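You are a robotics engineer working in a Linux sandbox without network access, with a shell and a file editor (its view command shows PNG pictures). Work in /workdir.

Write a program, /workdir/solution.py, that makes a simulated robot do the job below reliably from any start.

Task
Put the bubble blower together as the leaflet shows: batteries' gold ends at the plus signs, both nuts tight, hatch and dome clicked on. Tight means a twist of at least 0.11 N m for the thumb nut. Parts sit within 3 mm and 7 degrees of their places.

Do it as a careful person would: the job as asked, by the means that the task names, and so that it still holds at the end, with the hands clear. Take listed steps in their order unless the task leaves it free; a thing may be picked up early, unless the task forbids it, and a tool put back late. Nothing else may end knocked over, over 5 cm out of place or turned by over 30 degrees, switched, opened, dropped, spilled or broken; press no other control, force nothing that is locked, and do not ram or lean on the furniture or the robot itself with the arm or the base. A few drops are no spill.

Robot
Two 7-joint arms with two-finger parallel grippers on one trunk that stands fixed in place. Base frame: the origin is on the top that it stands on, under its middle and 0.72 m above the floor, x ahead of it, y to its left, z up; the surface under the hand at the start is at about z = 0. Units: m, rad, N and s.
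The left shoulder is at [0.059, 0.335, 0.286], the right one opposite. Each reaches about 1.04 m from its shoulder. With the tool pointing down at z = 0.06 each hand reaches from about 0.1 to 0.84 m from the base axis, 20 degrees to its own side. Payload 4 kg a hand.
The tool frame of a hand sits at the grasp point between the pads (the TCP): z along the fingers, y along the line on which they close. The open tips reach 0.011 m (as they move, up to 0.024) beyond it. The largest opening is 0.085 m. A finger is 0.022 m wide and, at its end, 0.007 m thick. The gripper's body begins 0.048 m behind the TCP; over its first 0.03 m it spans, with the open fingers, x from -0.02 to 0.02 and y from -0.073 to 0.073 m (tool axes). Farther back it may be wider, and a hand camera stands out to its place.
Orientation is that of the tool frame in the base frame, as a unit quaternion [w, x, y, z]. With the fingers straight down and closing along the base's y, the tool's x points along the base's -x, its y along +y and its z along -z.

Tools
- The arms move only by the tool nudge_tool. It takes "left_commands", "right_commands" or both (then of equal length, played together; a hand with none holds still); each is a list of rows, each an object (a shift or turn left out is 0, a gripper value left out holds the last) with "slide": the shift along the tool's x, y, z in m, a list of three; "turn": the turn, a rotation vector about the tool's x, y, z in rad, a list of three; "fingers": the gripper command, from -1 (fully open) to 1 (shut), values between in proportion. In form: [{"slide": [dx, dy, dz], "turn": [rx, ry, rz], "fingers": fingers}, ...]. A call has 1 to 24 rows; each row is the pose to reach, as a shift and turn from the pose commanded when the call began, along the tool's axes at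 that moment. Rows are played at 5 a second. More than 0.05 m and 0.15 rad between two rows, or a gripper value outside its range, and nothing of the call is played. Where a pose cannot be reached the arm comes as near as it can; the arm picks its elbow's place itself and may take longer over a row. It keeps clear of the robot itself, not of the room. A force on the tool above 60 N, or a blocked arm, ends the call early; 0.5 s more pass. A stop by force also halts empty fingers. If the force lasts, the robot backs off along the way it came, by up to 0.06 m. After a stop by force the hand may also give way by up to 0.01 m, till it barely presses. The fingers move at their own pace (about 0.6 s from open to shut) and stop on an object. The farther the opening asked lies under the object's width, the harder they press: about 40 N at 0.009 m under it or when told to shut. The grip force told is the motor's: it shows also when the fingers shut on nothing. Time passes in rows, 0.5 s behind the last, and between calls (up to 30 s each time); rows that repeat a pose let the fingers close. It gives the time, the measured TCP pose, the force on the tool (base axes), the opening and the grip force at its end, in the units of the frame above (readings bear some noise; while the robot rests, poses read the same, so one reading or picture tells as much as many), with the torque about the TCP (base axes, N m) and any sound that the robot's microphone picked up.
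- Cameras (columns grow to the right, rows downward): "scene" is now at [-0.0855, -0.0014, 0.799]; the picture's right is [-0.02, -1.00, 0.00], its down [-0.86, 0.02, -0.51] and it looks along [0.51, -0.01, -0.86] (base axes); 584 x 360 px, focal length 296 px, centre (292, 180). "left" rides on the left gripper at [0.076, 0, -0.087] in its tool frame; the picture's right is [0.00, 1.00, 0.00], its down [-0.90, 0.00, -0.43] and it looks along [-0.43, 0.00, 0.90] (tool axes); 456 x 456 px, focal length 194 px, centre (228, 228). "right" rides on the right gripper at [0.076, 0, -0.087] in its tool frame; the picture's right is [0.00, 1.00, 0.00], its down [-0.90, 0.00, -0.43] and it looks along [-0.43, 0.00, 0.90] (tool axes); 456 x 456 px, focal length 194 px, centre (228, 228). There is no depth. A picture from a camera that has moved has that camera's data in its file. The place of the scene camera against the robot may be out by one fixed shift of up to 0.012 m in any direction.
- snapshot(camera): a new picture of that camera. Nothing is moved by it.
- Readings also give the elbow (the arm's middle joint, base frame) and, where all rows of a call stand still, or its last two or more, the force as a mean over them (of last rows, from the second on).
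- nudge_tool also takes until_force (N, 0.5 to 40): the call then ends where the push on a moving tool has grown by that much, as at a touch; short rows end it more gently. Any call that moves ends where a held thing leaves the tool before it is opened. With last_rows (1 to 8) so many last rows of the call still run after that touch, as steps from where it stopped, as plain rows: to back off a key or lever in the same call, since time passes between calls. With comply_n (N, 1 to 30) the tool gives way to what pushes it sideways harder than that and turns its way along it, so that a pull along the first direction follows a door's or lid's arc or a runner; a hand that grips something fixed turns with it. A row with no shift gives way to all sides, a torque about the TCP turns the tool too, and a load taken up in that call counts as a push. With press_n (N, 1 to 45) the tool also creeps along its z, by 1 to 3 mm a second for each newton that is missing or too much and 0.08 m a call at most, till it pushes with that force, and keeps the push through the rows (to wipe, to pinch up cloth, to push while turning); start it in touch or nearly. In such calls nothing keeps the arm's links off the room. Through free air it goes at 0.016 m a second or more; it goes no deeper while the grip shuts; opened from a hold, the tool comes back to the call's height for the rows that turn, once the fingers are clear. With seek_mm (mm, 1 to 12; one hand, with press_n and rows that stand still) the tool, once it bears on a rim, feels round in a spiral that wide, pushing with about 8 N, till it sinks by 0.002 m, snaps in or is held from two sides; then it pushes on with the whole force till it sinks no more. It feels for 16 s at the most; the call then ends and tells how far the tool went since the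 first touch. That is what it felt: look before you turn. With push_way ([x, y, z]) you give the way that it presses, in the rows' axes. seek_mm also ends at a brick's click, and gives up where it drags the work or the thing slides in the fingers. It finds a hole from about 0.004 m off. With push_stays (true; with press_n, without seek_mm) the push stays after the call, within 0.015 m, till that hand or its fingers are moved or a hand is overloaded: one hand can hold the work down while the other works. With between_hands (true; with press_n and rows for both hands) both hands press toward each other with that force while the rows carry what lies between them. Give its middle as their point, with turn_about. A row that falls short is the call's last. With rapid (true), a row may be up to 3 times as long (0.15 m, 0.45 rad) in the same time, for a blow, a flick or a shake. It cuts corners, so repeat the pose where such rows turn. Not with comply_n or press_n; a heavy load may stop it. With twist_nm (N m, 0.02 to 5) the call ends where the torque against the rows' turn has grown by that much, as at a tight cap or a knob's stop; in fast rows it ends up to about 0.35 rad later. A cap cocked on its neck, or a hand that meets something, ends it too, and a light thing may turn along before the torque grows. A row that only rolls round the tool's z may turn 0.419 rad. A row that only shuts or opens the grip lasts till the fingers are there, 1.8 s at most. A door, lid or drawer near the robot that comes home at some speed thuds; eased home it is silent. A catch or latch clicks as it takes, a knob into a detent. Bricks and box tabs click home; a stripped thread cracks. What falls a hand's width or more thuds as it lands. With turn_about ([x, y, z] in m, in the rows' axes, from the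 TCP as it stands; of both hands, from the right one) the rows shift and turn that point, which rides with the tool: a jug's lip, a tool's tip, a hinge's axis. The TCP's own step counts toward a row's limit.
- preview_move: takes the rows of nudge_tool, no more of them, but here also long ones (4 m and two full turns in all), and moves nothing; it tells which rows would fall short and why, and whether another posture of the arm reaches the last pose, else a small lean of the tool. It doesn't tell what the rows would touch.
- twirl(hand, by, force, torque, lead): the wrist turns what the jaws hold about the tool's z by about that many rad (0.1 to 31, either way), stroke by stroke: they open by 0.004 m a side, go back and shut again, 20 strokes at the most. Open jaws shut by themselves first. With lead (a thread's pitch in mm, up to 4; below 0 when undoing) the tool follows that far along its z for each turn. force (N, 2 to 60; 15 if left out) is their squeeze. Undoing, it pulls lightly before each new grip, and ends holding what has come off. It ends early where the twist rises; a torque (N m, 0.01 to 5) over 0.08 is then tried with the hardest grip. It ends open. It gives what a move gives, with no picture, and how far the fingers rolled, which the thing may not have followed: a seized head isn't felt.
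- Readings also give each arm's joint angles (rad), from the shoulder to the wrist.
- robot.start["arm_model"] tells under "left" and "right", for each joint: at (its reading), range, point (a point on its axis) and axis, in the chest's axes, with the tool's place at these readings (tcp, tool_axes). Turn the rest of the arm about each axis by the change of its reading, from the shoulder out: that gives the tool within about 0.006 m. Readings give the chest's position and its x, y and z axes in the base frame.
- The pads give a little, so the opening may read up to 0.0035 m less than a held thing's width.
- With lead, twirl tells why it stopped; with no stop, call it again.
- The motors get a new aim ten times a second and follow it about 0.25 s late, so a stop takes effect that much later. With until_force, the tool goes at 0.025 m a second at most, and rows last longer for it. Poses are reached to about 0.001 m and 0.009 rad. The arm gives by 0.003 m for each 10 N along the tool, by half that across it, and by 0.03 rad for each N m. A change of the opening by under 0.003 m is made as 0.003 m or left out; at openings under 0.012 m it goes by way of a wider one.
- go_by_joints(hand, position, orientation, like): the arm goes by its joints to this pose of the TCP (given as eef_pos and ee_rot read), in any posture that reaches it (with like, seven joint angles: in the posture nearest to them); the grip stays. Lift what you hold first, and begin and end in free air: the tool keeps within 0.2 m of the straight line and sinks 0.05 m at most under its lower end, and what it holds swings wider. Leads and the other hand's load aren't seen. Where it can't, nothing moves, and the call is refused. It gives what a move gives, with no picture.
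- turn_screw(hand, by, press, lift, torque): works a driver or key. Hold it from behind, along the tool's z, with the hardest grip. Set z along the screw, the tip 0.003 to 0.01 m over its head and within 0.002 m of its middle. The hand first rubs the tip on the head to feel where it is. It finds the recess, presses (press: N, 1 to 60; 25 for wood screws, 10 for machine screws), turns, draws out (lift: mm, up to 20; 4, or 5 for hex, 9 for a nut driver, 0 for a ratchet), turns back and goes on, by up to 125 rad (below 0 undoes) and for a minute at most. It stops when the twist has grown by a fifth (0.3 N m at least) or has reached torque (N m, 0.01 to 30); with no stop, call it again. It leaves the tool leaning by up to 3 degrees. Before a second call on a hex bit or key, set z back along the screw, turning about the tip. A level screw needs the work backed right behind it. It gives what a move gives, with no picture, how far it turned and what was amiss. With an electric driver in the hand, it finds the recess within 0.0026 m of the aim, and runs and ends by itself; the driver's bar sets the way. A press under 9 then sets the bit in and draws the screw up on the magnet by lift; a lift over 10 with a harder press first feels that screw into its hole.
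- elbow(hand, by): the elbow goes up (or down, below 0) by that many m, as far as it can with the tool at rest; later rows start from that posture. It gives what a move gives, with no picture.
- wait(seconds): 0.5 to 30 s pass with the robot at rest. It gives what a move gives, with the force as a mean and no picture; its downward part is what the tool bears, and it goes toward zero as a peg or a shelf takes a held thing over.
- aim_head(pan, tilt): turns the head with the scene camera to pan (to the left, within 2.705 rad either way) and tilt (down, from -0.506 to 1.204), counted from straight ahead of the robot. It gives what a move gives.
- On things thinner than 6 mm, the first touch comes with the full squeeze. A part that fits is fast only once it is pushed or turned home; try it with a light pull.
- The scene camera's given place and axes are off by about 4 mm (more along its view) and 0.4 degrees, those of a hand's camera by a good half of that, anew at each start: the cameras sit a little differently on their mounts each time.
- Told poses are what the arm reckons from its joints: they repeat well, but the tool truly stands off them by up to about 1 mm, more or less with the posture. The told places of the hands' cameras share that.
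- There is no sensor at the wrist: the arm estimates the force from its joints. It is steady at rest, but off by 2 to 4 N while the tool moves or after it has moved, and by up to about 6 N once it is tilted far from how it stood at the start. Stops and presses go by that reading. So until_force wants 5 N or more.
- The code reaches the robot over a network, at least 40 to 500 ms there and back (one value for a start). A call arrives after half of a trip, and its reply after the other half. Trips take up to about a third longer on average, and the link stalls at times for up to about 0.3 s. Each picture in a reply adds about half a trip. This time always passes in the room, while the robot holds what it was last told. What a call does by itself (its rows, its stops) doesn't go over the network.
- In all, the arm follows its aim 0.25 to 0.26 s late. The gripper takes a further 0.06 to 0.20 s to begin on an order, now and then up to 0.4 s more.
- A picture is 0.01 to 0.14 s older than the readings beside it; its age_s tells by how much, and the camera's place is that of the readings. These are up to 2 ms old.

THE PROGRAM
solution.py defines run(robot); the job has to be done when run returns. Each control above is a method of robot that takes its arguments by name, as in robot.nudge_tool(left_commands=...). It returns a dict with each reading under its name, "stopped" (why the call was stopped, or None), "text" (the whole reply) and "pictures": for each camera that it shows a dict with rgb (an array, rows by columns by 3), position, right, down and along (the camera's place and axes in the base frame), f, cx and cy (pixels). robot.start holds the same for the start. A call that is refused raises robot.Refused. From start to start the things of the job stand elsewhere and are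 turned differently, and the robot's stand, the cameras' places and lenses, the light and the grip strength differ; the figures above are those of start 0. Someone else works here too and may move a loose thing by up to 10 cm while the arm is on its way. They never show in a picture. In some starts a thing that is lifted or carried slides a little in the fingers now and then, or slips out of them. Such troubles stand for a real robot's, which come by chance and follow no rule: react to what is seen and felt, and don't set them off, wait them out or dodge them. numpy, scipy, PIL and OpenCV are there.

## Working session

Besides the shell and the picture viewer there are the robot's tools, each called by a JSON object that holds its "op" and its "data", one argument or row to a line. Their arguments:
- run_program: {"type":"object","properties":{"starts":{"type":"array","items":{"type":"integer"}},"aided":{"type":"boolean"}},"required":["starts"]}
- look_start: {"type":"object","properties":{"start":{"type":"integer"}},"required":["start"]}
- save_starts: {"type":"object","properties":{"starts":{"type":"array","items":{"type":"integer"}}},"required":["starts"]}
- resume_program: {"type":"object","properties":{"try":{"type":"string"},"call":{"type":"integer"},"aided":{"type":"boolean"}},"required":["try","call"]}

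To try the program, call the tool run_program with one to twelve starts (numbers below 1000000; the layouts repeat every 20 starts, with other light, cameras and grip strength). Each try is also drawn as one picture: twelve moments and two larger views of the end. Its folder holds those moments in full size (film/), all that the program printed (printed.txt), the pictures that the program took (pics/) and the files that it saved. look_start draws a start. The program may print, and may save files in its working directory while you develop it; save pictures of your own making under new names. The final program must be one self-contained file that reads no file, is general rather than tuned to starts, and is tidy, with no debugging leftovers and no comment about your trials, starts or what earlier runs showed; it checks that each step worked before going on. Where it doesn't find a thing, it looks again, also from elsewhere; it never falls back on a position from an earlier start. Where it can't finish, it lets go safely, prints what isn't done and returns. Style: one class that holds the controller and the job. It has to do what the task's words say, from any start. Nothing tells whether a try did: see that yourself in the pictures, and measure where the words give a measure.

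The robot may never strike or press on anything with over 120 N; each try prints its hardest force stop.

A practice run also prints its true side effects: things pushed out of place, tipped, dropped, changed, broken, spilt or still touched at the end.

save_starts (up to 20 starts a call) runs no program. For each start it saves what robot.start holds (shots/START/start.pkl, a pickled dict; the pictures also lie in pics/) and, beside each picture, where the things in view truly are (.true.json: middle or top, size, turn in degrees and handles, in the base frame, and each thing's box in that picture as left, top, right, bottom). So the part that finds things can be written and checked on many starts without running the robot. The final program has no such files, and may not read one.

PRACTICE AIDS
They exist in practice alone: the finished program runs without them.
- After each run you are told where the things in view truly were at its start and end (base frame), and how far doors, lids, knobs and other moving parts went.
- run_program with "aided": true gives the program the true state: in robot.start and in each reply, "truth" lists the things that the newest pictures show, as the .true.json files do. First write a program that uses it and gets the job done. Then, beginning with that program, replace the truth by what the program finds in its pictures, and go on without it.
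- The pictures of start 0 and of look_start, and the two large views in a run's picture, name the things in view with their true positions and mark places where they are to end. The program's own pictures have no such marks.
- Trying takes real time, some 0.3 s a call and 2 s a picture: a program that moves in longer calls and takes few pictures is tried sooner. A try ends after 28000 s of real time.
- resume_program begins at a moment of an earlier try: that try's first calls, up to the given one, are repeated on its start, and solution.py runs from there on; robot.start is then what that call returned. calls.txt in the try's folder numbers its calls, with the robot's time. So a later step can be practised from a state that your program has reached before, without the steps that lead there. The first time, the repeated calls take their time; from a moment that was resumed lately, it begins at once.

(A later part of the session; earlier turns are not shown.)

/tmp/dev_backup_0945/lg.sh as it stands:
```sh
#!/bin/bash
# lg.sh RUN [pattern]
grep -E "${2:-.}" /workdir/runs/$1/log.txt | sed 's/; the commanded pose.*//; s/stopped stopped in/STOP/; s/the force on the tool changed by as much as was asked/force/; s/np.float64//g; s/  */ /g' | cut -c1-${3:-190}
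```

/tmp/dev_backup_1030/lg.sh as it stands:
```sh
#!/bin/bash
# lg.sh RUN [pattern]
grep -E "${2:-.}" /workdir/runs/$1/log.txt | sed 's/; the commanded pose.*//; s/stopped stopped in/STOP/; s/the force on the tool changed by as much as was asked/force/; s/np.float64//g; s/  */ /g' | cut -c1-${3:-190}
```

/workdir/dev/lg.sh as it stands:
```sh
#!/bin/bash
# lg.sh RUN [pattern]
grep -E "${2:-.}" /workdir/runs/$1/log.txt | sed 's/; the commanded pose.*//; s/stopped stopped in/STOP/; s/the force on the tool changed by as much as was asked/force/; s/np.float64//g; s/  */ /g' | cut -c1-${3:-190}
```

{"op": "run_program", "data": {
  "starts": [440,444,453,454,458,443,452,457],
  "aided": true
}}

```text
start 440: the program ran to its end; ended at 1012 s after 531 calls; force stops 0; side effects: none; picture: runs/049_start440/film.png
truly, at the start (base frame, m): bubble blower body middle [0.576, 0.087, 0.029], turned 63.0 degrees; toy motor middle [0.478, -0.115, 0.014], turned 110.0 degrees; soap pump middle [0.201, 0.012, 0.02], turned -149.0 degrees; toy speaker middle [0.231, 0.184, 0.011], turned 149.0 degrees; soap tank middle [0.348, 0.182, 0.014], turned -130.0 degrees; toy trigger middle [0.135, 0.047, 0.019], turned -38.0 degrees; large gear middle [0.403, 0.073, 0.015], turned 32.0 degrees; bubble blower cover middle [0.866, 0.098, 0.026], turned 153.0 degrees; fan wheel middle [0.26, 0.014, 0.015], turned 17.0 degrees; bubble nozzle middle [0.09, -0.099, 0.02], turned -24.0 degrees; battery middle [0.84, -0.086, 0.013], turned 180.0 degrees; toy switch middle [0.081, 0.09, 0.019], turned 156.0 degrees; battery middle [0.755, -0.086, 0.013], turned 180.0 degrees; thumb nut middle [0.403, -0.123, 0.014], turned -29.0 degrees; thumb nut middle [0.287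, -0.119, 0.014], turned -48.0 degrees; battery hatch middle [0.172, -0.063, 0.016], turned -32.0 degrees
truly, at the end (base frame, m): bubble blower body middle [0.577, 0.088, 0.029], turned 62.0 degrees; toy trigger middle [0.558, 0.054, 0.023], turned 60.0 degrees; bubble blower cover middle [0.572, 0.079, 0.042], turned 62.0 degrees; bubble nozzle middle [0.589, 0.202, 0.024], turned 60.0 degrees; thumb nut middle [0.473, 0.031, 0.05], turned -40.0 degrees; thumb nut middle [0.558, 0.18, 0.05], turned -35.0 degrees; battery hatch middle [0.58, -0.006, 0.047], turned -118.0 degrees; gold dome middle [0.535, 0.088, 0.064], turned -142.0 degrees; bubble blower leaflet middle [0.52, -0.305, 0.133], turned 180.0 degrees
The bubble blower is put together.
end sim 1012 wall 2316 cpu 69

start 444: the program ran to its end; ended at 1134 s after 554 calls; force stops 0; side effects: none; picture: runs/049_start444/film.png
truly, at the start (base frame, m): bubble blower body middle [0.563, 0.091, 0.029], turned -89.0 degrees; toy motor middle [0.44, -0.122, 0.014], turned 74.0 degrees; soap pump middle [0.171, 0.163, 0.008], turned 35.0 degrees; toy speaker middle [0.277, 0.077, 0.017], turned -14.0 degrees; soap tank middle [0.417, -0.005, 0.02], turned -71.0 degrees; toy trigger middle [0.116, 0.044, 0.019], turned -11.0 degrees; large gear middle [0.234, 0.18, 0.009], turned -134.0 degrees; small gear middle [0.342, 0.198, 0.009], turned 63.0 degrees; bubble blower cover middle [0.837, 0.064, 0.026], turned 104.0 degrees; fan wheel middle [0.383, 0.075, 0.015], turned -77.0 degrees; bubble nozzle middle [0.339, -0.021, 0.02], turned -146.0 degrees; battery middle [0.84, -0.086, 0.013], turned 180.0 degrees; toy switch middle [0.085, 0.134, 0.019], turned -116.0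 degrees; battery middle [0.755, -0.086, 0.013], turned 180.0 degrees; thumb nut middle [0.322, -0.161, 0.014], turned 132.0 degrees; thumb nut middle [0.229, -0.084, 0.014], turned -70.0 degrees
truly, at the end (base frame, m): bubble blower body middle [0.538, 0.108, 0.029], turned -104.0 degrees; toy trigger middle [0.549, 0.145, 0.023], turned -105.0 degrees; bubble blower cover middle [0.541, 0.118, 0.042], turned -104.0 degrees; bubble nozzle middle [0.556, -0.006, 0.024], turned -104.0 degrees; thumb nut middle [0.625, 0.189, 0.05], turned 157.0 degrees; thumb nut middle [0.58, 0.024, 0.051], turned -140.0 degrees; battery hatch middle [0.512, 0.198, 0.047], turned -105.0 degrees; gold dome middle [0.579, 0.119, 0.064], turned 116.0 degrees; bubble blower leaflet middle [0.52, -0.305, 0.133], turned 180.0 degrees
The bubble blower is put together.
end sim 1134 wall 2441 cpu 71

start 453: the program ran to its end; ended at 1053 s after 519 calls; force stops 0; side effects: none; picture: runs/049_start453/film.png
truly, at the start (base frame, m): bubble blower body middle [0.512, 0.046, 0.029], turned -180.0 degrees; toy motor middle [0.353, -0.152, 0.014], turned 36.0 degrees; soap pump middle [0.23, 0.091, 0.02], turned 78.0 degrees; toy speaker middle [0.182, 0.199, 0.011], turned -64.0 degrees; soap tank middle [0.178, 0.115, 0.02], turned 1.0 degrees; toy trigger middle [0.127, 0.039, 0.019], turned -170.0 degrees; large gear middle [0.361, 0.201, 0.009], turned -18.0 degrees; small gear middle [0.291, 0.117, 0.015], turned -115.0 degrees; bubble blower cover middle [0.837, 0.05, 0.026], turned 2.0 degrees; fan wheel middle [0.293, 0.055, 0.015], turned 51.0 degrees; bubble nozzle middle [0.189, -0.017, 0.02], turned 146.0 degrees; battery middle [0.84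, -0.086, 0.013], turned -180.0 degrees; toy switch middle [0.082, 0.095, 0.019], turned -15.0 degrees; battery middle [0.755, -0.086, 0.013], turned -180.0 degrees; thumb nut middle [0.417, -0.161, 0.014], turned -151.0 degrees; thumb nut middle [0.289, -0.157, 0.014], turned 37.0 degrees
truly, at the end (base frame, m): bubble blower body middle [0.514, 0.047, 0.029], turned -180.0 degrees; toy trigger middle [0.551, 0.046, 0.023], turned -176.0 degrees; bubble blower cover middle [0.525, 0.047, 0.042], turned -180.0 degrees; bubble nozzle middle [0.408, 0.001, 0.024], turned -179.0 degrees; thumb nut middle [0.615, -0.018, 0.05], turned -130.0 degrees; thumb nut middle [0.443, -0.015, 0.05], turned 53.0 degrees; battery hatch middle [0.595, 0.094, 0.047], turned 0.0 degrees; gold dome middle [0.535, 0.01, 0.064], turned -17.0 degrees; bubble blower leaflet middle [0.52, -0.305, 0.133], turned 180.0 degrees
The bubble blower is put together.
end sim 1053 wall 2379 cpu 65

start 454: the program ran to its end; ended at 1213 s after 531 calls; force stops 0; side effects: none; picture: runs/049_start454/film.png
truly, at the start (base frame, m): bubble blower body middle [0.544, 0.095, 0.029], turned -75.0 degrees; toy motor middle [0.526, -0.148, 0.014], turned -83.0 degrees; soap pump middle [0.372, 0.176, 0.014], turned 48.0 degrees; toy speaker middle [0.216, 0.021, 0.017], turned -59.0 degrees; soap tank middle [0.21, 0.204, 0.014], turned 101.0 degrees; toy trigger middle [0.113, 0.092, 0.019], turned -52.0 degrees; large gear middle [0.186, 0.083, 0.015], turned -154.0 degrees; small gear middle [0.272, 0.072, 0.015], turned -163.0 degrees; bubble blower cover middle [0.848, 0.137, 0.026], turned 152.0 degrees; fan wheel middle [0.33, 0.004, 0.015], turned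 177.0 degrees; bubble nozzle middle [0.272, -0.173, 0.02], turned 180.0 degrees; battery middle [0.84, -0.086, 0.013], turned 180.0 degrees; toy switch middle [0.117, 0.14, 0.019], turned -11.0 degrees; battery middle [0.755, -0.086, 0.013], turned 180.0 degrees; thumb nut middle [0.297, -0.084, 0.014], turned 39.0 degrees; thumb nut middle [0.216, -0.099, 0.014], turned -35.0 degrees
truly, at the end (base frame, m): bubble blower body middle [0.54, 0.098, 0.029], turned -79.0 degrees; toy trigger middle [0.533, 0.135, 0.023], turned -77.0 degrees; bubble blower cover middle [0.538, 0.109, 0.042], turned -79.0 degrees; bubble nozzle middle [0.605, 0.003, 0.024], turned -79.0 degrees; thumb nut middle [0.584, 0.209, 0.05], turned 64.0 degrees; thumb nut middle [0.614, 0.04, 0.05], turned 7.0 degrees; battery hatch middle [0.478, 0.169, 0.047], turned -78.0 degrees; gold dome middle [0.572, 0.125, 0.064], turned 43.0 degrees; bubble blower leaflet middle [0.52, -0.305, 0.133], turned 180.0 degrees
The bubble blower is put together.
end sim 1212 wall 2444 cpu 71

start 458: the program ran to its end; ended at 1011 s after 554 calls; force stops 0; side effects: none; picture: runs/049_start458/film.png
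truly, at the start (base frame, m): bubble blower body middle [0.56, 0.102, 0.029], turned 103.0 degrees; toy motor middle [0.322, -0.15, 0.014], turned -169.0 degrees; soap pump middle [0.206, 0.159, 0.016], turned -58.0 degrees; toy speaker middle [0.271, 0.109, 0.017], turned 105.0 degrees; soap tank middle [0.337, 0.119, 0.02], turned -112.0 degrees; toy trigger middle [0.124, 0.073, 0.019], turned 33.0 degrees; large gear middle [0.257, 0.201, 0.009], turned 136.0 degrees; small gear middle [0.343, 0.193, 0.009], turned -118.0 degrees; bubble blower cover middle [0.81, 0.097, 0.026], turned -108.0 degrees; fan wheel middle [0.338, 0.009, 0.015], turned 114.0 degrees; bubble nozzle middle [0.246, -0.032, 0.02], turned -170.0 degrees; battery middle [0.84, -0.086, 0.013], turned 180.0 degrees; toy switch middle [0.167, 0.141, 0.019], turned 174.0 degrees; battery middle [0.755, -0.086, 0.013], turned 180.0 degrees; thumb nut middle [0.33, -0.09, 0.014], turned 180.0 degrees; thumb nut middle [0.234, -0.094, 0.014], turned 113.0 degrees
truly, at the end (base frame, m): bubble blower body middle [0.562, 0.101, 0.029], turned 101.0 degrees; bubble blower cover middle [0.564, 0.09, 0.042], turned 101.0 degrees; bubble nozzle middle [0.498, 0.196, 0.024], turned 100.0 degrees; thumb nut middle [0.517, -0.01, 0.05], turned 178.0 degrees; thumb nut middle [0.489, 0.16, 0.05], turned 149.0 degrees; battery hatch middle [0.624, 0.03, 0.047], turned 101.0 degrees; gold dome middle [0.53, 0.074, 0.064], turned 137.0 degrees; bubble blower leaflet middle [0.52, -0.305, 0.133], turned 180.0 degrees
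The bubble blower is put together.
end sim 1011 wall 2290 cpu 74

start 443: the program ran to its end; ended at 992 s after 513 calls; force stops 0; side effects: none; picture: runs/049_start443/film.png
truly, at the start (base frame, m): bubble blower body middle [0.547, 0.102, 0.029], turned 97.0 degrees; toy motor middle [0.497, -0.084, 0.014], turned 100.0 degrees; soap pump middle [0.2, 0.187, 0.014], turned 166.0 degrees; toy speaker middle [0.278, 0.143, 0.017], turned -49.0 degrees; soap tank middle [0.175, 0.062, 0.02], turned -63.0 degrees; toy trigger middle [0.09, 0.044, 0.019], turned 34.0 degrees; large gear middle [0.411, 0.094, 0.015], turned -103.0 degrees; small gear middle [0.303, 0.046, 0.015], turned 152.0 degrees; bubble blower cover middle [0.849, 0.134, 0.026], turned 138.0 degrees; fan wheel middle [0.244, 0.04, 0.015], turned 26.0 degrees; bubble nozzle middle [0.246, -0.032, 0.02], turned -170.0 degrees; battery middle [0.84, -0.086, 0.013], turned -180.0 degrees; toy switch middle [0.121, 0.214, 0.013], turned 24.0 degrees; battery middle [0.755, -0.086, 0.013], turned -180.0 degrees; thumb nut middle [0.374, -0.104, 0.014], turned 126.0 degrees; thumb nut middle [0.223, -0.094, 0.014], turned -109.0 degrees
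truly, at the end (base frame, m): bubble blower body middle [0.549, 0.104, 0.029], turned 96.0 degrees; toy trigger middle [0.552, 0.065, 0.023], turned 95.0 degrees; bubble blower cover middle [0.55, 0.093, 0.042], turned 96.0 degrees; bubble nozzle middle [0.494, 0.204, 0.024], turned 97.0 degrees; thumb nut middle [0.495, -0.003, 0.05], turned 119.0 degrees; thumb nut middle [0.481, 0.169, 0.05], turned -93.0 degrees; battery hatch middle [0.604, 0.028, 0.047], turned 96.0 degrees; gold dome middle [0.514, 0.08, 0.064], turned 137.0 degrees; bubble blower leaflet middle [0.52, -0.305, 0.133], turned 180.0 degrees
The bubble blower is put together.
end sim 992 wall 2247 cpu 65

start 452: the program ran to its end; ended at 1271 s after 612 calls; force stops 0; side effects: none; picture: runs/049_start452/film.png
truly, at the start (base frame, m): bubble blower body middle [0.512, 0.046, 0.029], turned 180.0 degrees; toy motor middle [0.544, -0.144, 0.014], turned -109.0 degrees; soap pump middle [0.351, 0.094, 0.02], turned -106.0 degrees; toy speaker middle [0.206, 0.122, 0.017], turned 25.0 degrees; soap tank middle [0.306, 0.198, 0.014], turned 39.0 degrees; toy trigger middle [0.132, 0.185, 0.013], turned -79.0 degrees; large gear middle [0.26, 0.1, 0.015], turned -106.0 degrees; small gear middle [0.391, 0.19, 0.009], turned -36.0 degrees; bubble blower cover middle [0.792, 0.072, 0.026], turned -9.0 degrees; fan wheel middle [0.204, 0.202, 0.009], turned 158.0 degrees; bubble nozzle middle [0.215, -0.041, 0.02], turned -174.0 degrees; battery middle [0.84, -0.086, 0.013], turned 180.0 degrees; toy switch middle [0.153, 0.068, 0.019], turned 147.0 degrees; battery middle [0.755, -0.086, 0.013], turned 180.0 degrees; thumb nut middle [0.304, -0.156, 0.014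], turned 131.0 degrees; thumb nut middle [0.19, -0.097, 0.014], turned -95.0 degrees
truly, at the end (base frame, m): bubble blower body middle [0.513, 0.048, 0.029], turned -180.0 degrees; toy trigger middle [0.551, 0.047, 0.023], turned 180.0 degrees; bubble blower cover middle [0.524, 0.048, 0.042], turned -180.0 degrees; bubble nozzle middle [0.407, 0.003, 0.024], turned -180.0 degrees; thumb nut middle [0.614, -0.016, 0.05], turned 171.0 degrees; thumb nut middle [0.442, -0.013, 0.05], turned -68.0 degrees; battery hatch middle [0.594, 0.096, 0.047], turned 0.0 degrees; gold dome middle [0.533, 0.011, 0.064], turned 163.0 degrees; bubble blower leaflet middle [0.52, -0.305, 0.133], turned 180.0 degrees
The bubble blower is put together.
end sim 1271 wall 2665 cpu 89

start 457: the program ran to its end; ended at 1118 s after 526 calls; force stops 0; side effects: none; picture: runs/049_start457/film.png
truly, at the start (base frame, m): bubble blower body middle [0.512, 0.046, 0.029], turned 180.0 degrees; toy motor middle [0.431, -0.158, 0.014], turned 154.0 degrees; soap pump middle [0.188, 0.203, 0.014], turned -2.0 degrees; toy speaker middle [0.184, 0.025, 0.017], turned 96.0 degrees; soap tank middle [0.329, 0.041, 0.02], turned 171.0 degrees; toy trigger middle [0.133, 0.039, 0.019], turned -38.0 degrees; large gear middle [0.276, 0.172, 0.009], turned -123.0 degrees; small gear middle [0.226, 0.084, 0.015], turned -136.0 degrees; bubble blower cover middle [0.868, 0.061, 0.026], turned 88.0 degrees; fan wheel middle [0.384, 0.187, 0.009], turned 103.0 degrees; bubble nozzle middle [0.339, -0.014, 0.02], turned -87.0 degrees; battery middle [0.84, -0.086, 0.013], turned 180.0 degrees; toy switch middle [0.09, 0.207, 0.013], turned -3.0 degrees; battery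 middle [0.755, -0.086, 0.013], turned 180.0 degrees; thumb nut middle [0.313, -0.157, 0.014], turned 116.0 degrees; thumb nut middle [0.194, -0.146, 0.014], turned 27.0 degrees
truly, at the end (base frame, m): bubble blower body middle [0.512, 0.046, 0.029], turned -179.0 degrees; toy trigger middle [0.55, 0.046, 0.023], turned -178.0 degrees; bubble blower cover middle [0.523, 0.046, 0.042], turned -179.0 degrees; bubble nozzle middle [0.406, 0.0, 0.024], turned -179.0 degrees; thumb nut middle [0.613, -0.017, 0.05], turned 140.0 degrees; thumb nut middle [0.441, -0.016, 0.05], turned 53.0 degrees; battery hatch middle [0.593, 0.094, 0.047], turned -179.0 degrees; gold dome middle [0.533, 0.01, 0.064], turned -70.0 degrees; bubble blower leaflet middle [0.52, -0.305, 0.133], turned 180.0 degrees
The bubble blower is put together.
end sim 1118 wall 2427 cpu 66
```

```bash
cd /workdir; dev/lg.sh 049_start444 | awk '/== nut/{p=1} p' | grep -E "==|twirl|body closed|placed|SOUND" | sed "s/2.0943951023931953/2.09/; s/'fingers rolled'/r/; s/the twist at the wrist rose to the torque asked for/RISEN/; s/body closed toy//" | awk '/twirl/{t=$0; getline n; print t " || " n; next} {print}' | sed -E 's/\[[0-9]+\|[0-9]+\] +#[0-9/]+//; s/tilt [0-9.]+//g' | cut -c1-170 | head -70
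```

```text
[514|342] == nut ('left', 1.7, 'direct', 0.014, '[ 322.6 -161. 34. ] yaw 11.7 ')
 [564. 90.9 6.3] yaw -89.0  0.78 [ 0.4 -0.4 0.4] yaw -0.1 
 [563.9 90.7 6.8] yaw -89.2  0.76 [ 0.2 -0.2 0.4] yaw -0.2 
[549|357] twirl 2.09 0.08 {r: 2.094, 'strokes': 2} None [627.8 194.4 75.8] yaw -0.8  ||  [563.7 92.1 6.9] yaw -89.2  0.7 [-1.3 -0.1 0.1] yaw 0.0 
[562|360] twirl 2.09 0.08 {r: 2.094, 'strokes': 2} None [626.5 194. 74.2] yaw 119.2  ||  [563.8 92.6 6.8] yaw -88.3  0.71 [-0.6 0.1 -0.1] yaw 0.9 
[574|363] twirl 2.09 0.08 {r: 2.094, 'strokes': 2} None [627.3 194.5 73.8] yaw 118.9  ||  [564.3 93. 6.7] yaw -88.6  0.68 [-0.3 0.5 -0. ] yaw -0.3 
[585|366] twirl 2.09 0.08 {r: 2.094, 'strokes': 2} None [627.4 194.6 74.7] yaw 118.9  ||  [563.3 93.4 6.6] yaw -89.1  0.7 [-0.4 -1. -0.1] yaw -0.5 
[596|369] twirl 2.09 0.08 {r: 2.094, 'strokes': 2} None [627.1 194.8 73.1] yaw 119.2  ||  [563.5 93.8 6.6] yaw -89.1  0.69 [-0.4 0.2 0. ] yaw 0.0 
[608|372] twirl 2.09 0.08 {r: 2.094, 'strokes': 2} None [627. 194.9 73.2] yaw 119.2  ||  [563.9 94.1 6.4] yaw -89.2  0.7 [-0.3 0.4 -0.2] yaw -0.0 
[618|375] twirl 2.09 0.08 {r: 2.094, 'strokes': 2} None [628. 194.3 72.6] yaw 119.3  ||  [563.6 94.1 6.5] yaw -89.7  0.7 [-0. -0.3 0.1] yaw -0.6 
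[630|378] twirl 2.09 0.08 {r: 2.094, 'strokes': 2} None [627.9 194.3 73.7] yaw 119.1  ||  [564.1 93.9 6.3] yaw -89.8  0.7 [ 0.2 0.5 -0.2] yaw -0.0 
[640|381] twirl 2.09 0.08 {r: 2.094, 'strokes': 2} None [627.2 194.7 72.3] yaw 119.0  ||  [564.4 94.3 6.2] yaw -89.0  0.69 [-0.5 0.3 -0.1] yaw 0.8 
[652|384] twirl 2.09 0.08 {r: 2.094, 'strokes': 2} None [627.8 194.8 72.2] yaw 119.1  ||  [564.3 94.4 6.3] yaw -89.4  0.69 [-0.1 -0.1 0.1] yaw -0.4 
[663|387] twirl 2.09 0.08 {r: 2.094, 'strokes': 2} None [627.2 195. 72.6] yaw 119.2  ||  [564.2 94.6 6.2] yaw -88.8  0.7 [-0.2 -0.1 -0. ] yaw 0.6 
[675|390] twirl 2.09 0.08 {r: 2.094, 'strokes': 2} None [628.2 195.7 71.7] yaw 119.1  ||  [563.7 95.3 6.2] yaw -89.9  0.71 [-0.7 -0.5 -0. ] yaw -1.1 
[686|393] twirl 2.09 0.08 {r: 2.094, 'strokes': 2} None [628.5 194.5 71.9] yaw 119.1  ||  [561.9 94.9 6.3] yaw -91.2  0.7 [ 0.4 -1.8 0.1] yaw -1.3 
[697|396] twirl 2.09 0.08 {r: 2.094, 'strokes': 2} None [628.3 194.6 71.1] yaw 119.2  ||  [562.9 95.2 6.3] yaw -89.9  0.71 [-0.4 0.9 -0. ] yaw 1.2 
[708|399] twirl 2.09 0.08 {r: 2.094, 'strokes': 2} None [628. 194.8 71.2] yaw 119.2  ||  [562.2 95.8 6.2] yaw -90.7  0.7 [-0.6 -0.6 -0. ] yaw -0.8 
[720|402] twirl 2.09 0.08 {r: 2.094, 'strokes': 2} None [628. 195.4 71.4] yaw 119.2  ||  [562.2 95.8 6.2] yaw -90.7  0.71 [-0. 0. -0.1] yaw 0.0 
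[731|405] twirl 2.09 0.08 {r: 2.094, 'strokes': 2} None [628.1 194.1 71.4] yaw 119.0  ||  [560.8 95.9 6.3] yaw -91.5  0.71 [-0. -1.4 0.1] yaw -0.8 
[742|408] twirl 2.09 0.08 {r: 2.094, 'strokes': 2} None [627.4 194.2 71. ] yaw 119.1  ||  [558.3 97.8 6.8] yaw -91.3  0.41 [-1.8 -2.6 0.5] yaw 0.3 
 [552.8 101.2 6.2] yaw -95.4  0.7 [-5.1 -8.2 -0. ] yaw -3.9 
[757|411] twirl 2.09 0.08 {r: 0.035, 'strokes': 2} RISEN [627.3 195.2 71.7] yaw -124.8  ||  [558.3 97.4 6.2] yaw -92.2  0.69 [3.3 5.9 0. ] yaw 3.2 
[770|414] twirl 0.3 0.14 {r: 0.035, 'strokes': 2} RISEN [628.6 194.2 72.3] yaw -139.8  ||  [556.3 99. 6.3] yaw -92.2  0.25 [-1.5 -2.1 0. ] yaw 0.1 
 [539. 113.4 6.2] yaw -104.8  0.72 [-15.2 -20. 0. ] yaw -12.6 
[774|417] placed nut True [([-101.3, 65.3, 44.0], -99, 0), ([269.3, -247.5, 8.0], 35, 0)]
[774|417] == nut ('left', 1.6, 'direct', 0.014, '[229.6 -85.1 34. ] yaw 169.5 ')
 [538.8 112.6 7. ] yaw -105.4  0.79 [0.8 0. 0.7] yaw -0.6 
 [538.8 112.6 6.8] yaw -105.4  0.76 [ 0. -0. -0.2] yaw 0.0 
[802|432] twirl 2.09 0.08 {r: 2.094, 'strokes': 2} None [578.7 28.1 80.3] yaw 104.9  ||  [538.4 112.9 6.4] yaw -105.4  0.74 [-0.1 -0.5 -0.4] yaw 0.0 
[813|435] twirl 2.09 0.08 {r: 2.094, 'strokes': 2} None [578.6 28.7 80.4] yaw 105.0  ||  [538.9 111.1 6.6] yaw -105.3  0.75 [1.6 1. 0.2] yaw 0.0 
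[824|438] twirl 2.09 0.08 {r: 2.094, 'strokes': 2} None [579.3 27.2 79.1] yaw 105.0  ||  [539. 110.8 6.6] yaw -105.4  0.76 [ 0.2 0.2 -0. ] yaw -0.0 
[836|441] twirl 2.09 0.08 {r: 2.094, 'strokes': 2} None [577.7 27.1 79.1] yaw 104.9  ||  [538.9 111.1 6.5] yaw -105.1  0.76 [-0.2 -0.1 -0.1] yaw 0.3 
[846|444] twirl 2.09 0.08 {r: 2.094, 'strokes': 2} None [578.6 27.1 79.2] yaw 105.0  ||  [538.8 111.4 6.8] yaw -105.3  0.75 [-0.3 -0.2 0.3] yaw -0.2 
[858|447] twirl 2.09 0.08 {r: 2.094, 'strokes': 2} None [578.5 27.1 78.7] yaw 105.0  ||  [538.9 111.3 6.7] yaw -105.3  0.75 [ 0.1 0.2 -0.1] yaw -0.1 
[869|450] twirl 2.09 0.08 {r: 2.094, 'strokes': 2} None [578.2 26.9 78.5] yaw 104.7  ||  [538.9 111.6 6.7] yaw -105.4  0.75 [-0.3 -0.1 -0. ] yaw -0.1 
[880|453] twirl 2.09 0.08 {r: 2.094, 'strokes': 2} None [578. 26.8 78.5] yaw 104.8  ||  [538.7 111.5 6.7] yaw -105.8  0.75 [ 0.2 -0.2 0. ] yaw -0.4 
[892|456] twirl 2.09 0.08 {r: 2.094, 'strokes': 2} None [577.7 26.6 78. ] yaw 104.8  ||  [538.8 111.3 6.6] yaw -105.8  0.75 [ 0.1 0.2 -0.2] yaw -0.0 
[903|459] twirl 2.09 0.08 {r: 2.094, 'strokes': 2} None [578.1 27.7 77.6] yaw 105.0  ||  [538.4 112.8 6.6] yaw -105.9  0.74 [-1.3 -0.8 0.1] yaw -0.1 
[914|462] twirl 2.09 0.08 {r: 2.094, 'strokes': 2} None [578.4 27.3 77.6] yaw 104.9  ||  [538.9 111.5 6.5] yaw -105.4  0.75 [ 1.2 0.9 -0.1] yaw 0.5 
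[926|465] twirl 2.09 0.08 {r: 2.094, 'strokes': 2} None [578.1 27. 77.3] yaw 104.7  ||  [539.2 111. 6.6] yaw -105.9  0.76 [0.4 0.3 0.1] yaw -0.5 
[937|468] twirl 2.09 0.08 {r: 2.094, 'strokes': 2} None [577.7 27.8 77.8] yaw 105.0  ||  [539.2 112.7 6.6] yaw -106.0  0.74 [-1.7 -0.5 -0. ] yaw -0.2 
[948|471] twirl 2.09 0.08 {r: 2.094, 'strokes': 2} None [579.1 27.9 76.7] yaw 104.7  ||  [539.4 111.2 6.6] yaw -105.5  0.75 [1.4 0.7 0. ] yaw 0.6 
[959|474] twirl 2.09 0.08 {r: 2.094, 'strokes': 2} None [578.7 27.9 76.4] yaw 105.0  ||  [539.1 111.5 6.6] yaw -105.7  0.76 [-0.2 -0.4 0.1] yaw -0.2 
[970|477] twirl 2.09 0.08 {r: 2.094, 'strokes': 2} None [578. 27.5 76.1] yaw 105.0  ||  [539. 111.9 6.7] yaw -105.9  0.75 [-0.3 -0.3 0.1] yaw -0.2 
[982|480] twirl 2.09 0.08 {r: 2.094, 'strokes': 2} None [578.4 26.9 76.6] yaw 104.7  ||  [539.4 111.4 6.4] yaw -106.0  0.76 [ 0.3 0.5 -0.3] yaw -0.1 
[993|483] twirl 2.09 0.08 {r: 2.094, 'strokes': 2} None [578.3 26.1 75.4] yaw 105.1  ||  [539.3 111.6 6.7] yaw -105.9  0.76 [-0.2 -0.1 0.2] yaw 0.1 
[1012|486] twirl 2.09 0.08 {r: 1.536, 'strokes': 3} RISEN [576.5 26.9 75.9] yaw 165.7  ||  [538.8 111.5 6.5] yaw -105.7  0.75 [ 0.3 -0.5 -0.1] yaw 0.2 
[1026|489] twirl 0.3 0.14 {r: 0.017, 'strokes': 2} RISEN [579. 27.8 75.1] yaw -141.0  ||  [536.3 110.3 6.5] yaw -104.1  0.71 [ 1.8 -2. -0. ] yaw 1.6 
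[1028|492] placed nut True [([-100.9, 65.8, 44.0], -99, 0), ([71.3, 61.3, 45.0], -35, 0)]
[1028|492] == dome ('right', 5.5, 'direct', 0.014, '[ 621. -148. 32.5] yaw -29.3 ')
 [536.9 109.2 6.3] yaw -104.2  0.75 [ 1. 0.8 -0.2] yaw -0.1 
 [536.9 109.2 6.4] yaw -104.2  0.74 [-0. 0. 0.1] yaw 0.0 
[1063|510] SOUND nudge_tool heard snap
[1066|513] placed dome True []
[1066|513] == hatch ('right', 2.8, 'direct', 0.014, '[113.9 -24.9 39. ] yaw 170.1 ')
[1092|533] == hatch ('right', 1.7, 'direct', 0.014, '[216.1 40.7 39. ] yaw 168.9 ')
 [538.6 108. 6.9] yaw -104.6  0.71 [0.8 2. 0.5] yaw -0.4 
 [538.7 107.9 6.7] yaw -104.6  0.73 [ 0. 0.1 -0.3] yaw 0.0 
[1117|547] SOUND nudge_tool heard snap
[1121|550] placed hatch True [([-83.2, -46.3, 51.0], 0, 1)]
 [538.9 106.3 6.5] yaw -104.2  0.76 [ 1.5 0.5 -0.2] yaw 0.4 
```

```bash
cd /workdir; dev/lg.sh 049_start444 | awk '/== nut/{n++} n==2' | grep -v offset | head -12 | cut -c1-170; for r in runs/04[569]_start*; do b=$(basename $r); echo "$b $(dev/lg.sh $b 'placed nut' 400 | tail -1 | sed 's/.*True//') | $(dev/lg.sh $b 'twirl' 200 | sed -E "s/.*'fingers rolled': ([0-9.-]+).*/\1/" | awk '{ if ($1>2.08 && $1<2.11) n++; else {printf "%s%s ", (n? n"x+":""), $1; n=0} }')"; done
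```

```text
[774|417] == nut ('left', 1.6, 'direct', 0.014, '[229.6 -85.1 34. ] yaw 169.5 tilt 0.0')
[774|417] elbow [ 0.63 0.93 0.85 1.26 -0.7 1.24 -0.47] True
[780|420] look nut #153/1 [229.4 -83.4 5.9] yaw -9.3 tilt 0.1 0.84
[784|423] near nut #154/2 [229.3 -83.5 5.2] yaw -9.2 tilt 0.1 0.82
[785|425] held nut #155/1 [229.1 -83.5 5.2] yaw -9.3 tilt 0.1 0.73
[785|425] width 0.0264 0.0267 43.3 in hand [-0.1 -0.2 1.6] yaw -0.1 tilt 0.5
[790|428] load nut #156/1 [557.9 8. 67.3] yaw 45.2 tilt 0.6 0.77 0.22
[790|428] body closed toy #156/1 [538.8 112.6 7. ] yaw -105.4 tilt 0.9 0.79 [0.8 0. 0.7] yaw -0.6 tilt 0.4
[792|430] load nut #157/1 [577.8 29.1 58. ] yaw 44.3 tilt 1.1 0.79 0.12
[792|430] body closed toy #157/2 [538.8 112.6 6.8] yaw -105.4 tilt 0.8 0.76 [ 0. -0. -0.2] yaw 0.0 tilt 0.1
[794|431] STOP row 5 (left hand): force
[794|431] insert [0. 0.] tool [-0.46 0.88 -7.37] [-0.7, -0.1, 3.7]
045_start403  [([-100.8, 63.9, 44.0], 53, 0), ([70.6, 61.0, 44.0], -153, 0)] | 17x+1.518 0.017 17x+1.536 0.017 
045_start405  [([-101.2, 65.3, 44.0], 113, 0), ([70.9, 61.3, 44.0], 113, 0)] | 18x+0.035 0.035 17x+1.536 0.035 
045_start408  [([-101.7, 64.5, 44.0], -130, 0), ([70.4, 61.3, 44.0], -96, 0)] | 18x+0.035 0.017 17x+1.536 0.035 
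045_start410  [([-100.2, 65.3, 44.0], 82, 0), ([72.0, 60.3, 44.0], -38, 0)] | 17x+1.518 0.035 17x+1.536 0.017 
045_start411  [([-101.1, 64.2, 44.0], -37, 0), ([70.7, 61.5, 44.0], -8, 0)] | 17x+1.536 0.035 17x+1.536 0.035 
045_start412  [([-101.1, 64.3, 44.0], -40, 0), ([70.9, 61.3, 44.0], 113, 0)] | 17x+1.536 0.035 17x+1.536 0.035 
045_start416  [([-100.9, 65.5, 44.0], -68, 0), ([71.3, 61.5, 44.0], -158, 0)] | 18x+0.035 0.035 17x+1.536 0.035 
045_start419  [([-100.9, 65.1, 44.0], -38, 0), ([70.7, 61.5, 44.0], 171, 0)] | 17x+1.536 0.035 17x+1.536 0.017 
046_start420  | 
046_start421  [([-101.0, 66.0, 44.0], -159, 0), ([71.0, 61.0, 44.0], 22, 0)] | 17x+1.518 0.017 17x+1.536 0.017 
046_start422  [([-101.0, 64.0, 44.0], -156, 0), ([71.0, 62.0, 44.0], 24, 0)] | 17x+1.518 0.035 17x+1.536 0.035 
046_start426  [([-101.6, 64.2, 44.0], -99, 0), ([70.1, 61.1, 44.0], -8, 0)] | 18x+0.035 0.035 17x+1.518 0.017 
046_start427  [([-101.0, 65.0, 44.0], 138, 0), ([71.0, 61.0, 44.0], -97, 0)] | 17x+1.536 0.035 17x+1.536 0.017 
046_start429  [([-100.2, 65.3, 44.0], -96, 0), ([70.9, 61.3, 44.0], -157, 0)] | 17x+1.536 0.017 17x+1.518 0.035 
046_start435  [([-101.1, 64.1, 44.0], -37, 0), ([70.6, 61.9, 44.0], -66, 0)] | 17x+1.536 0.017 17x+1.536 0.017 
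046_start437  [([-101.3, 65.5, 44.0], -38, 0), ([70.9, 61.5, 44.0], -127, 0)] | 17x+1.518 0.017 17x+1.536 0.035 
049_start440  [([-100.2, 65.1, 44.0], -102, 0), ([70.8, 60.9, 44.0], -97, 0)] | 18x+0.035 0.017 17x+1.518 0.035 
049_start443  [([-100.7, 65.8, 44.0], 23, 0), ([71.7, 60.7, 44.0], 171, 0)] | 17x+1.518 0.017 17x+1.536 0.017 
049_start444  [([-100.9, 65.8, 44.0], -99, 0), ([71.3, 61.3, 45.0], -35, 0)] | 18x+0.035 0.035 18x+1.536 0.017 
049_start452  [([-100.9, 64.8, 44.0], -10, 0), ([71.1, 59.8, 44.0], 111, 0)] | 17x+1.518 0.035 17x+1.536 0.035 
049_start453  [([-101.0, 65.0, 44.0], 50, 0), ([71.0, 62.0, 44.0], -127, 0)] | 17x+1.536 0.035 17x+1.536 0.035 
049_start454  [([-100.6, 65.1, 44.0], 143, 0), ([71.3, 61.3, 44.0], 86, 0)] | 17x+1.536 0.017 17x+1.536 0.017 
049_start457  [([-100.9, 65.8, 44.0], -41, 0), ([71.1, 60.8, 44.0], -128, 0)] | 17x+1.536 0.017 17x+1.536 0.017 
049_start458  [([-100.4, 65.2, 44.0], 77, 0), ([71.8, 60.2, 44.0], 48, 0)] | 17x+1.536 0.035 17x+1.536 0.017 
```

```bash
cd /workdir; for r in 440 444 453 454 458 443 452 457; do echo "-- $r"; dev/lg.sh 049_start$r "SLIP|SHIFT|route|NOT CONF|MISS|Error|\] stroke|untwist" 110; dev/lg.sh 049_start$r | grep -A14 "== cover" | grep -E "body body|insert" | cut -c1-130; done
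```

```text
-- 440
[314|234] no route ['[215.3 245.9 82. ] yaw 46.1 tilt 0.0', '[194.5 224.3 82. ] yaw 46.1 tilt 0.0', '[173.7 20
[323|237] no route []
[456|336] body body #131/1 [577.9 87.6 6.1] yaw 63.2 tilt 0.2 0.61 [ 0.2 0.1 -0.2] yaw 0.0 tilt 0.2
[458|338] body body #132/2 [577.8 87.4 6. ] yaw 63.1 tilt 0.2 0.45 [-0.2 0. -0. ] yaw -0.1 tilt 0.0
-- 444
[1081|523] SLIP hatch [266.3 71.5 50.4] yaw 78.2 tilt 0.5
[503|334] body body #124/1 [564. 91.3 6.2] yaw -88.8 tilt 0.0 0.73 [-0.2 -0.4 0.7] yaw 0.0 tilt 0.0
[506|336] body body #125/2 [563.9 91.6 6.1] yaw -88.8 tilt 0.1 0.7 [-0.3 -0. -0.1] yaw 0.1 tilt 0.0
[509|337] insert [0. 0.] tool [ 0.31 0.45 -0.77] [0.5, -0.6, 2.3]
-- 453
[448|297] LOAD SHIFTED
[488|328] body body #121/1 [512.5 47.4 6.2] yaw -179.9 tilt 0.1 0.7 [-0.1 0.1 0. ] yaw -0.0 tilt 0.0
[492|330] body body #122/2 [512.6 47.6 6.4] yaw -179.8 tilt 0.0 0.62 [-0.1 -0.2 0.2] yaw 0.1 tilt 0.0
[494|331] insert [0. 0.] tool [ 0.21 0.1 -0.38] [-0.8, -0.3, 3.5]
-- 454
[577|335] body body #127/1 [544.8 94.8 6.4] yaw -75.4 tilt 0.0 0.73 [-0.1 0.1 0. ] yaw -0.1 tilt 0.1
[580|337] body body #128/2 [545. 94.4 6.7] yaw -75.4 tilt 0.0 0.33 [0.4 0. 0.3] yaw 0.0 tilt 0.0
-- 458
[365|288] no route []
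-- 443
[151|103] no route []
[174|121] no route []
-- 452
[137|78] LOAD SHIFTED
[138|79] SLIP motor [542.4 -24.9 61.8] yaw 179.9 tilt 0.2
[426|273] SLIP battery [725. -63.5 51.4] yaw -123.5 tilt 26.4
[427|274] no route []
[475|299] no route []
[502|313] LOAD SHIFTED
[618|386] LOAD SHIFTED
[634|395] no route []
[1180|562] no route ['[100.7 -57.1 89. ] yaw 101.0 tilt 0.0']
[1182|563] no route []
[590|366] body body #138/1 [510.3 46.6 6.3] yaw -180.0 tilt 0.1 0.76 [-0.8 -1.6 0. ] yaw -0.0 tilt 0.1
[593|368] body body #139/2 [510.4 46.3 6.2] yaw -179.8 tilt 0.1 0.36 [-0.2 0.3 -0.1] yaw 0.2 tilt 0.0
[596|369] insert [0. 0.] tool [ 0.43 0.03 -0.98] [-1.6, -0.7, 3.0]
-- 457
[45|31] no route []
[72|32] no route []
[83|38] no route []
[98|46] no route []
[531|332] body body #122/1 [511.8 46.6 6. ] yaw -179.8 tilt 0.1 0.75 [-0.8 2.1 -0.3] yaw 0.0 tilt 0.1
[534|334] body body #123/2 [511.7 46.5 6.2] yaw -179.8 tilt 0.1 0.75 [0.1 0. 0.3] yaw -0.1 tilt 0.1
```

```bash
cd /workdir; dev/lg.sh 049_start457 | grep -v -E "offset|found|confirm" | sed -n 4,26p | cut -c1-150; echo; dev/lg.sh 049_start452 | grep -v -E "offset|confirm" | grep -B7 -A9 "SLIP motor" | cut -c1-170; echo;  dev/lg.sh 049_start452 | grep -v -E "offset|confirm" | grep -A12 "== hatch" | head -24| cut -c1-150
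```

```text
[45|31] cal body #13/4 [510.9 47.8 6.2] yaw -180.0 tilt 0.2
[45|31] body body #5/2 [510.5 47.9 6.3] yaw -180.0 tilt 0.2 0.75 [ 0.4 -0.1 0.1] yaw 0.0 tilt 0.0
[45|31] CHECKPOINT 0 switch cpu 29
[45|31] == switch ('right', 3.6, 'PINCH to 0', 0.014, '[ 96.6 209.2 29.4] yaw 178.0 tilt 15.0')
[45|31] no route []
[45|31] CHECKPOINT 0 switch cpu 30
[72|32] no route []
[83|38] CHECKPOINT 0 switch cpu 31
[83|38] == switch ('right', 4.1, 'PINCH to 0', 0.014, '[ 95.3 208.8 34. ] yaw 177.6 tilt 15.0')
[83|38] no route []
[83|38] CHECKPOINT 0 switch cpu 32
[85|39] elbow [ 1.11 0.82 -0.63 1.52 0.55 0.98 -1.03] True
[98|46] no route []
[98|46] CHECKPOINT 0 switch cpu 33
[98|46] == switch ('right', 4.5, 'PINCH to 0', 0.014, '[ 96.3 208.5 29.6] yaw 176.8 tilt 30.0')
[98|46] elbow [ 1.5 0.66 -0. 1.66 0.01 0.83 -1.16] False
[106|50] look switch #20/1 [ 88.4 208.9 -0. ] yaw 177.0 tilt 0.5 0.79
[109|53] near switch #21/2 [ 88.4 208.8 -0.1] yaw 177.1 tilt 0.9 0.8
[111|55] held switch #22/1 [ 88.4 208.7 -0.1] yaw 177.7 tilt 1.1 0.77
[111|55] width 0.0199 0.02 27.5 in hand [-0.5 -0.1 0.1] yaw -0.3 tilt 0.7
[111|55] spot [302.9 99.7 35.6] yaw 177.2 tilt 30.0 -> [295. 100. 6.] yaw 177.6 tilt 0.0
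[121|60] CHECKPOINT 0 switch cpu 35
[131|69] CHECKPOINT 0 switch cpu 37

[127|70] look motor #28/1 [ 548. -131.6 5.6] yaw -109.3 tilt 0.1 0.78
[130|73] near motor #29/2 [ 547.8 -131.6 5.7] yaw -108.9 tilt 0.5 0.76
[132|75] held motor #30/1 [ 548.3 -131.9 5.7] yaw -109.7 tilt 0.6 0.72
[132|75] width 0.02 0.02 20.7 in hand [-0. -0. 0.4] yaw 0.5 tilt 0.5
[137|78] load motor #31/1 [541.9 -22.1 61.7] yaw 179.3 tilt 0.4 0.28 0.79
[137|78] LOAD SHIFTED
[137|78] spot [ 533.1 -100.2 38.4] yaw -179.8 tilt 0.0 -> [ 534.3 -100.1 6. ] yaw 179.8 tilt 0.0
[138|79] SLIP motor [542.4 -24.9 61.8] yaw 179.9 tilt 0.2
[138|79] STOP row 1 (right hand): the held thing left the tool
[138|79] CHECKPOINT 2 motor cpu 32
[147|88] body body #35/1 [509.4 44.7 6.3] yaw 179.8 tilt 0.2 0.81 [-0.4 0.1 -0.1] yaw -0.0 tilt 0.1
[147|88] found motor #35/4 [542.8 -22. 9.6] yaw 179.8 tilt 0.2 0.64 138 [(131, 90), (122, 89)] None err [-1.4 -1. -0.8] true tilt 0 yaw -180.0
[147|88] CHECKPOINT 2 motor cpu 36
[147|88] == motor ('right', 7.9, 'PINCH to 0', 0.014, '[544.8 -28. 44.1] yaw 105.0 tilt 25.0')
[161|90] look motor #36/1 [542.7 -21.4 9.2] yaw 179.4 tilt 1.1 0.72
[164|93] near motor #37/2 [542.8 -21.4 9.5] yaw 179.7 tilt 1.5 0.69
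[167|95] held motor #38/1 [542.8 -18.2 9.4] yaw -176.6 tilt 1.5 0.73

[1176|560] == hatch ('left', 2.6, 'direct', 0.014, '[100.7 -57.1 39. ] yaw 101.0 tilt 0.0')
[1176|560] elbow [ 0.76 0.78 0.33 1.32 -0.27 1.08 -1.97] False
[1180|562] no route ['[100.7 -57.1 89. ] yaw 101.0 tilt 0.0']
[1180|562] CHECKPOINT 16 hatch cpu 78
[1182|563] no route []
[1192|566] elbow [ 0.96 0.99 -1.05 1.48 0.89 1.2 2.04] True
[1199|571] found hatch #205/3 [102.9 -55.9 6. ] yaw -168.9 tilt 0.0 0.8 661 [(606, 179), (590, 179)] None None
[1199|571] CHECKPOINT 16 hatch cpu 83
[1199|571] == hatch ('left', 3.8, 'PINCH to 0', 0.014, '[103.9 -61.1 38.8] yaw 101.1 tilt 15.0')
[1209|573] look hatch #206/1 [103.4 -55.6 6. ] yaw -168.9 tilt 0.3 0.79
[1212|576] near hatch #207/2 [103.5 -55.4 6.2] yaw -168.6 tilt 0.7 0.78
[1215|578] held hatch #208/1 [104.3 -55.5 6.1] yaw -168.9 tilt 0.8 0.73
[1215|578] width 0.012 0.012 20.6 in hand [-0.5 -0.4 2.3] yaw 0.0 tilt 0.8
[1215|578] spot [220.9 -31. 41.4] yaw 101.1 tilt 15.0 -> [220. -25. 6.] yaw -168.9 tilt 0.0
[1224|583] CHECKPOINT 16 hatch cpu 84
[1234|592] found hatch #212/4 [219.6 -24.9 6. ] yaw 11.2 tilt 0.0 0.79 759 [(719, 180), (714, 179)] None None
[1234|592] CHECKPOINT 16 hatch cpu 88
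[1234|592] == hatch ('left', 2.0, 'direct', 0.014, '[219.6 -24.9 39. ] yaw 101.2 tilt 0.0')
[1240|594] look hatch #213/1 [219.7 -24.7 6.1] yaw 11.2 tilt 0.3 0.84
[1244|597] near hatch #214/2 [219.7 -24.6 7. ] yaw 11.2 tilt 0.3 0.8
[1246|599] held hatch #215/1 [220. -24.4 7. ] yaw 11.1 tilt 0.3 0.8
[1246|599] width 0.012 0.012 20.8 in hand [ 0.1 -0.3 0.4] yaw -0.0 tilt 0.1
[1252|602] load hatch #216/1 [591.9 125.9 61.2] yaw 0.9 tilt 0.1 0.78 0.21
[1252|602] body closed toy #216/1 [512.2 48. 7.4] yaw -179.5 tilt 0.7 0.75 [-0.6 -0.5 0.8] yaw -0.0 tilt 0.5
```

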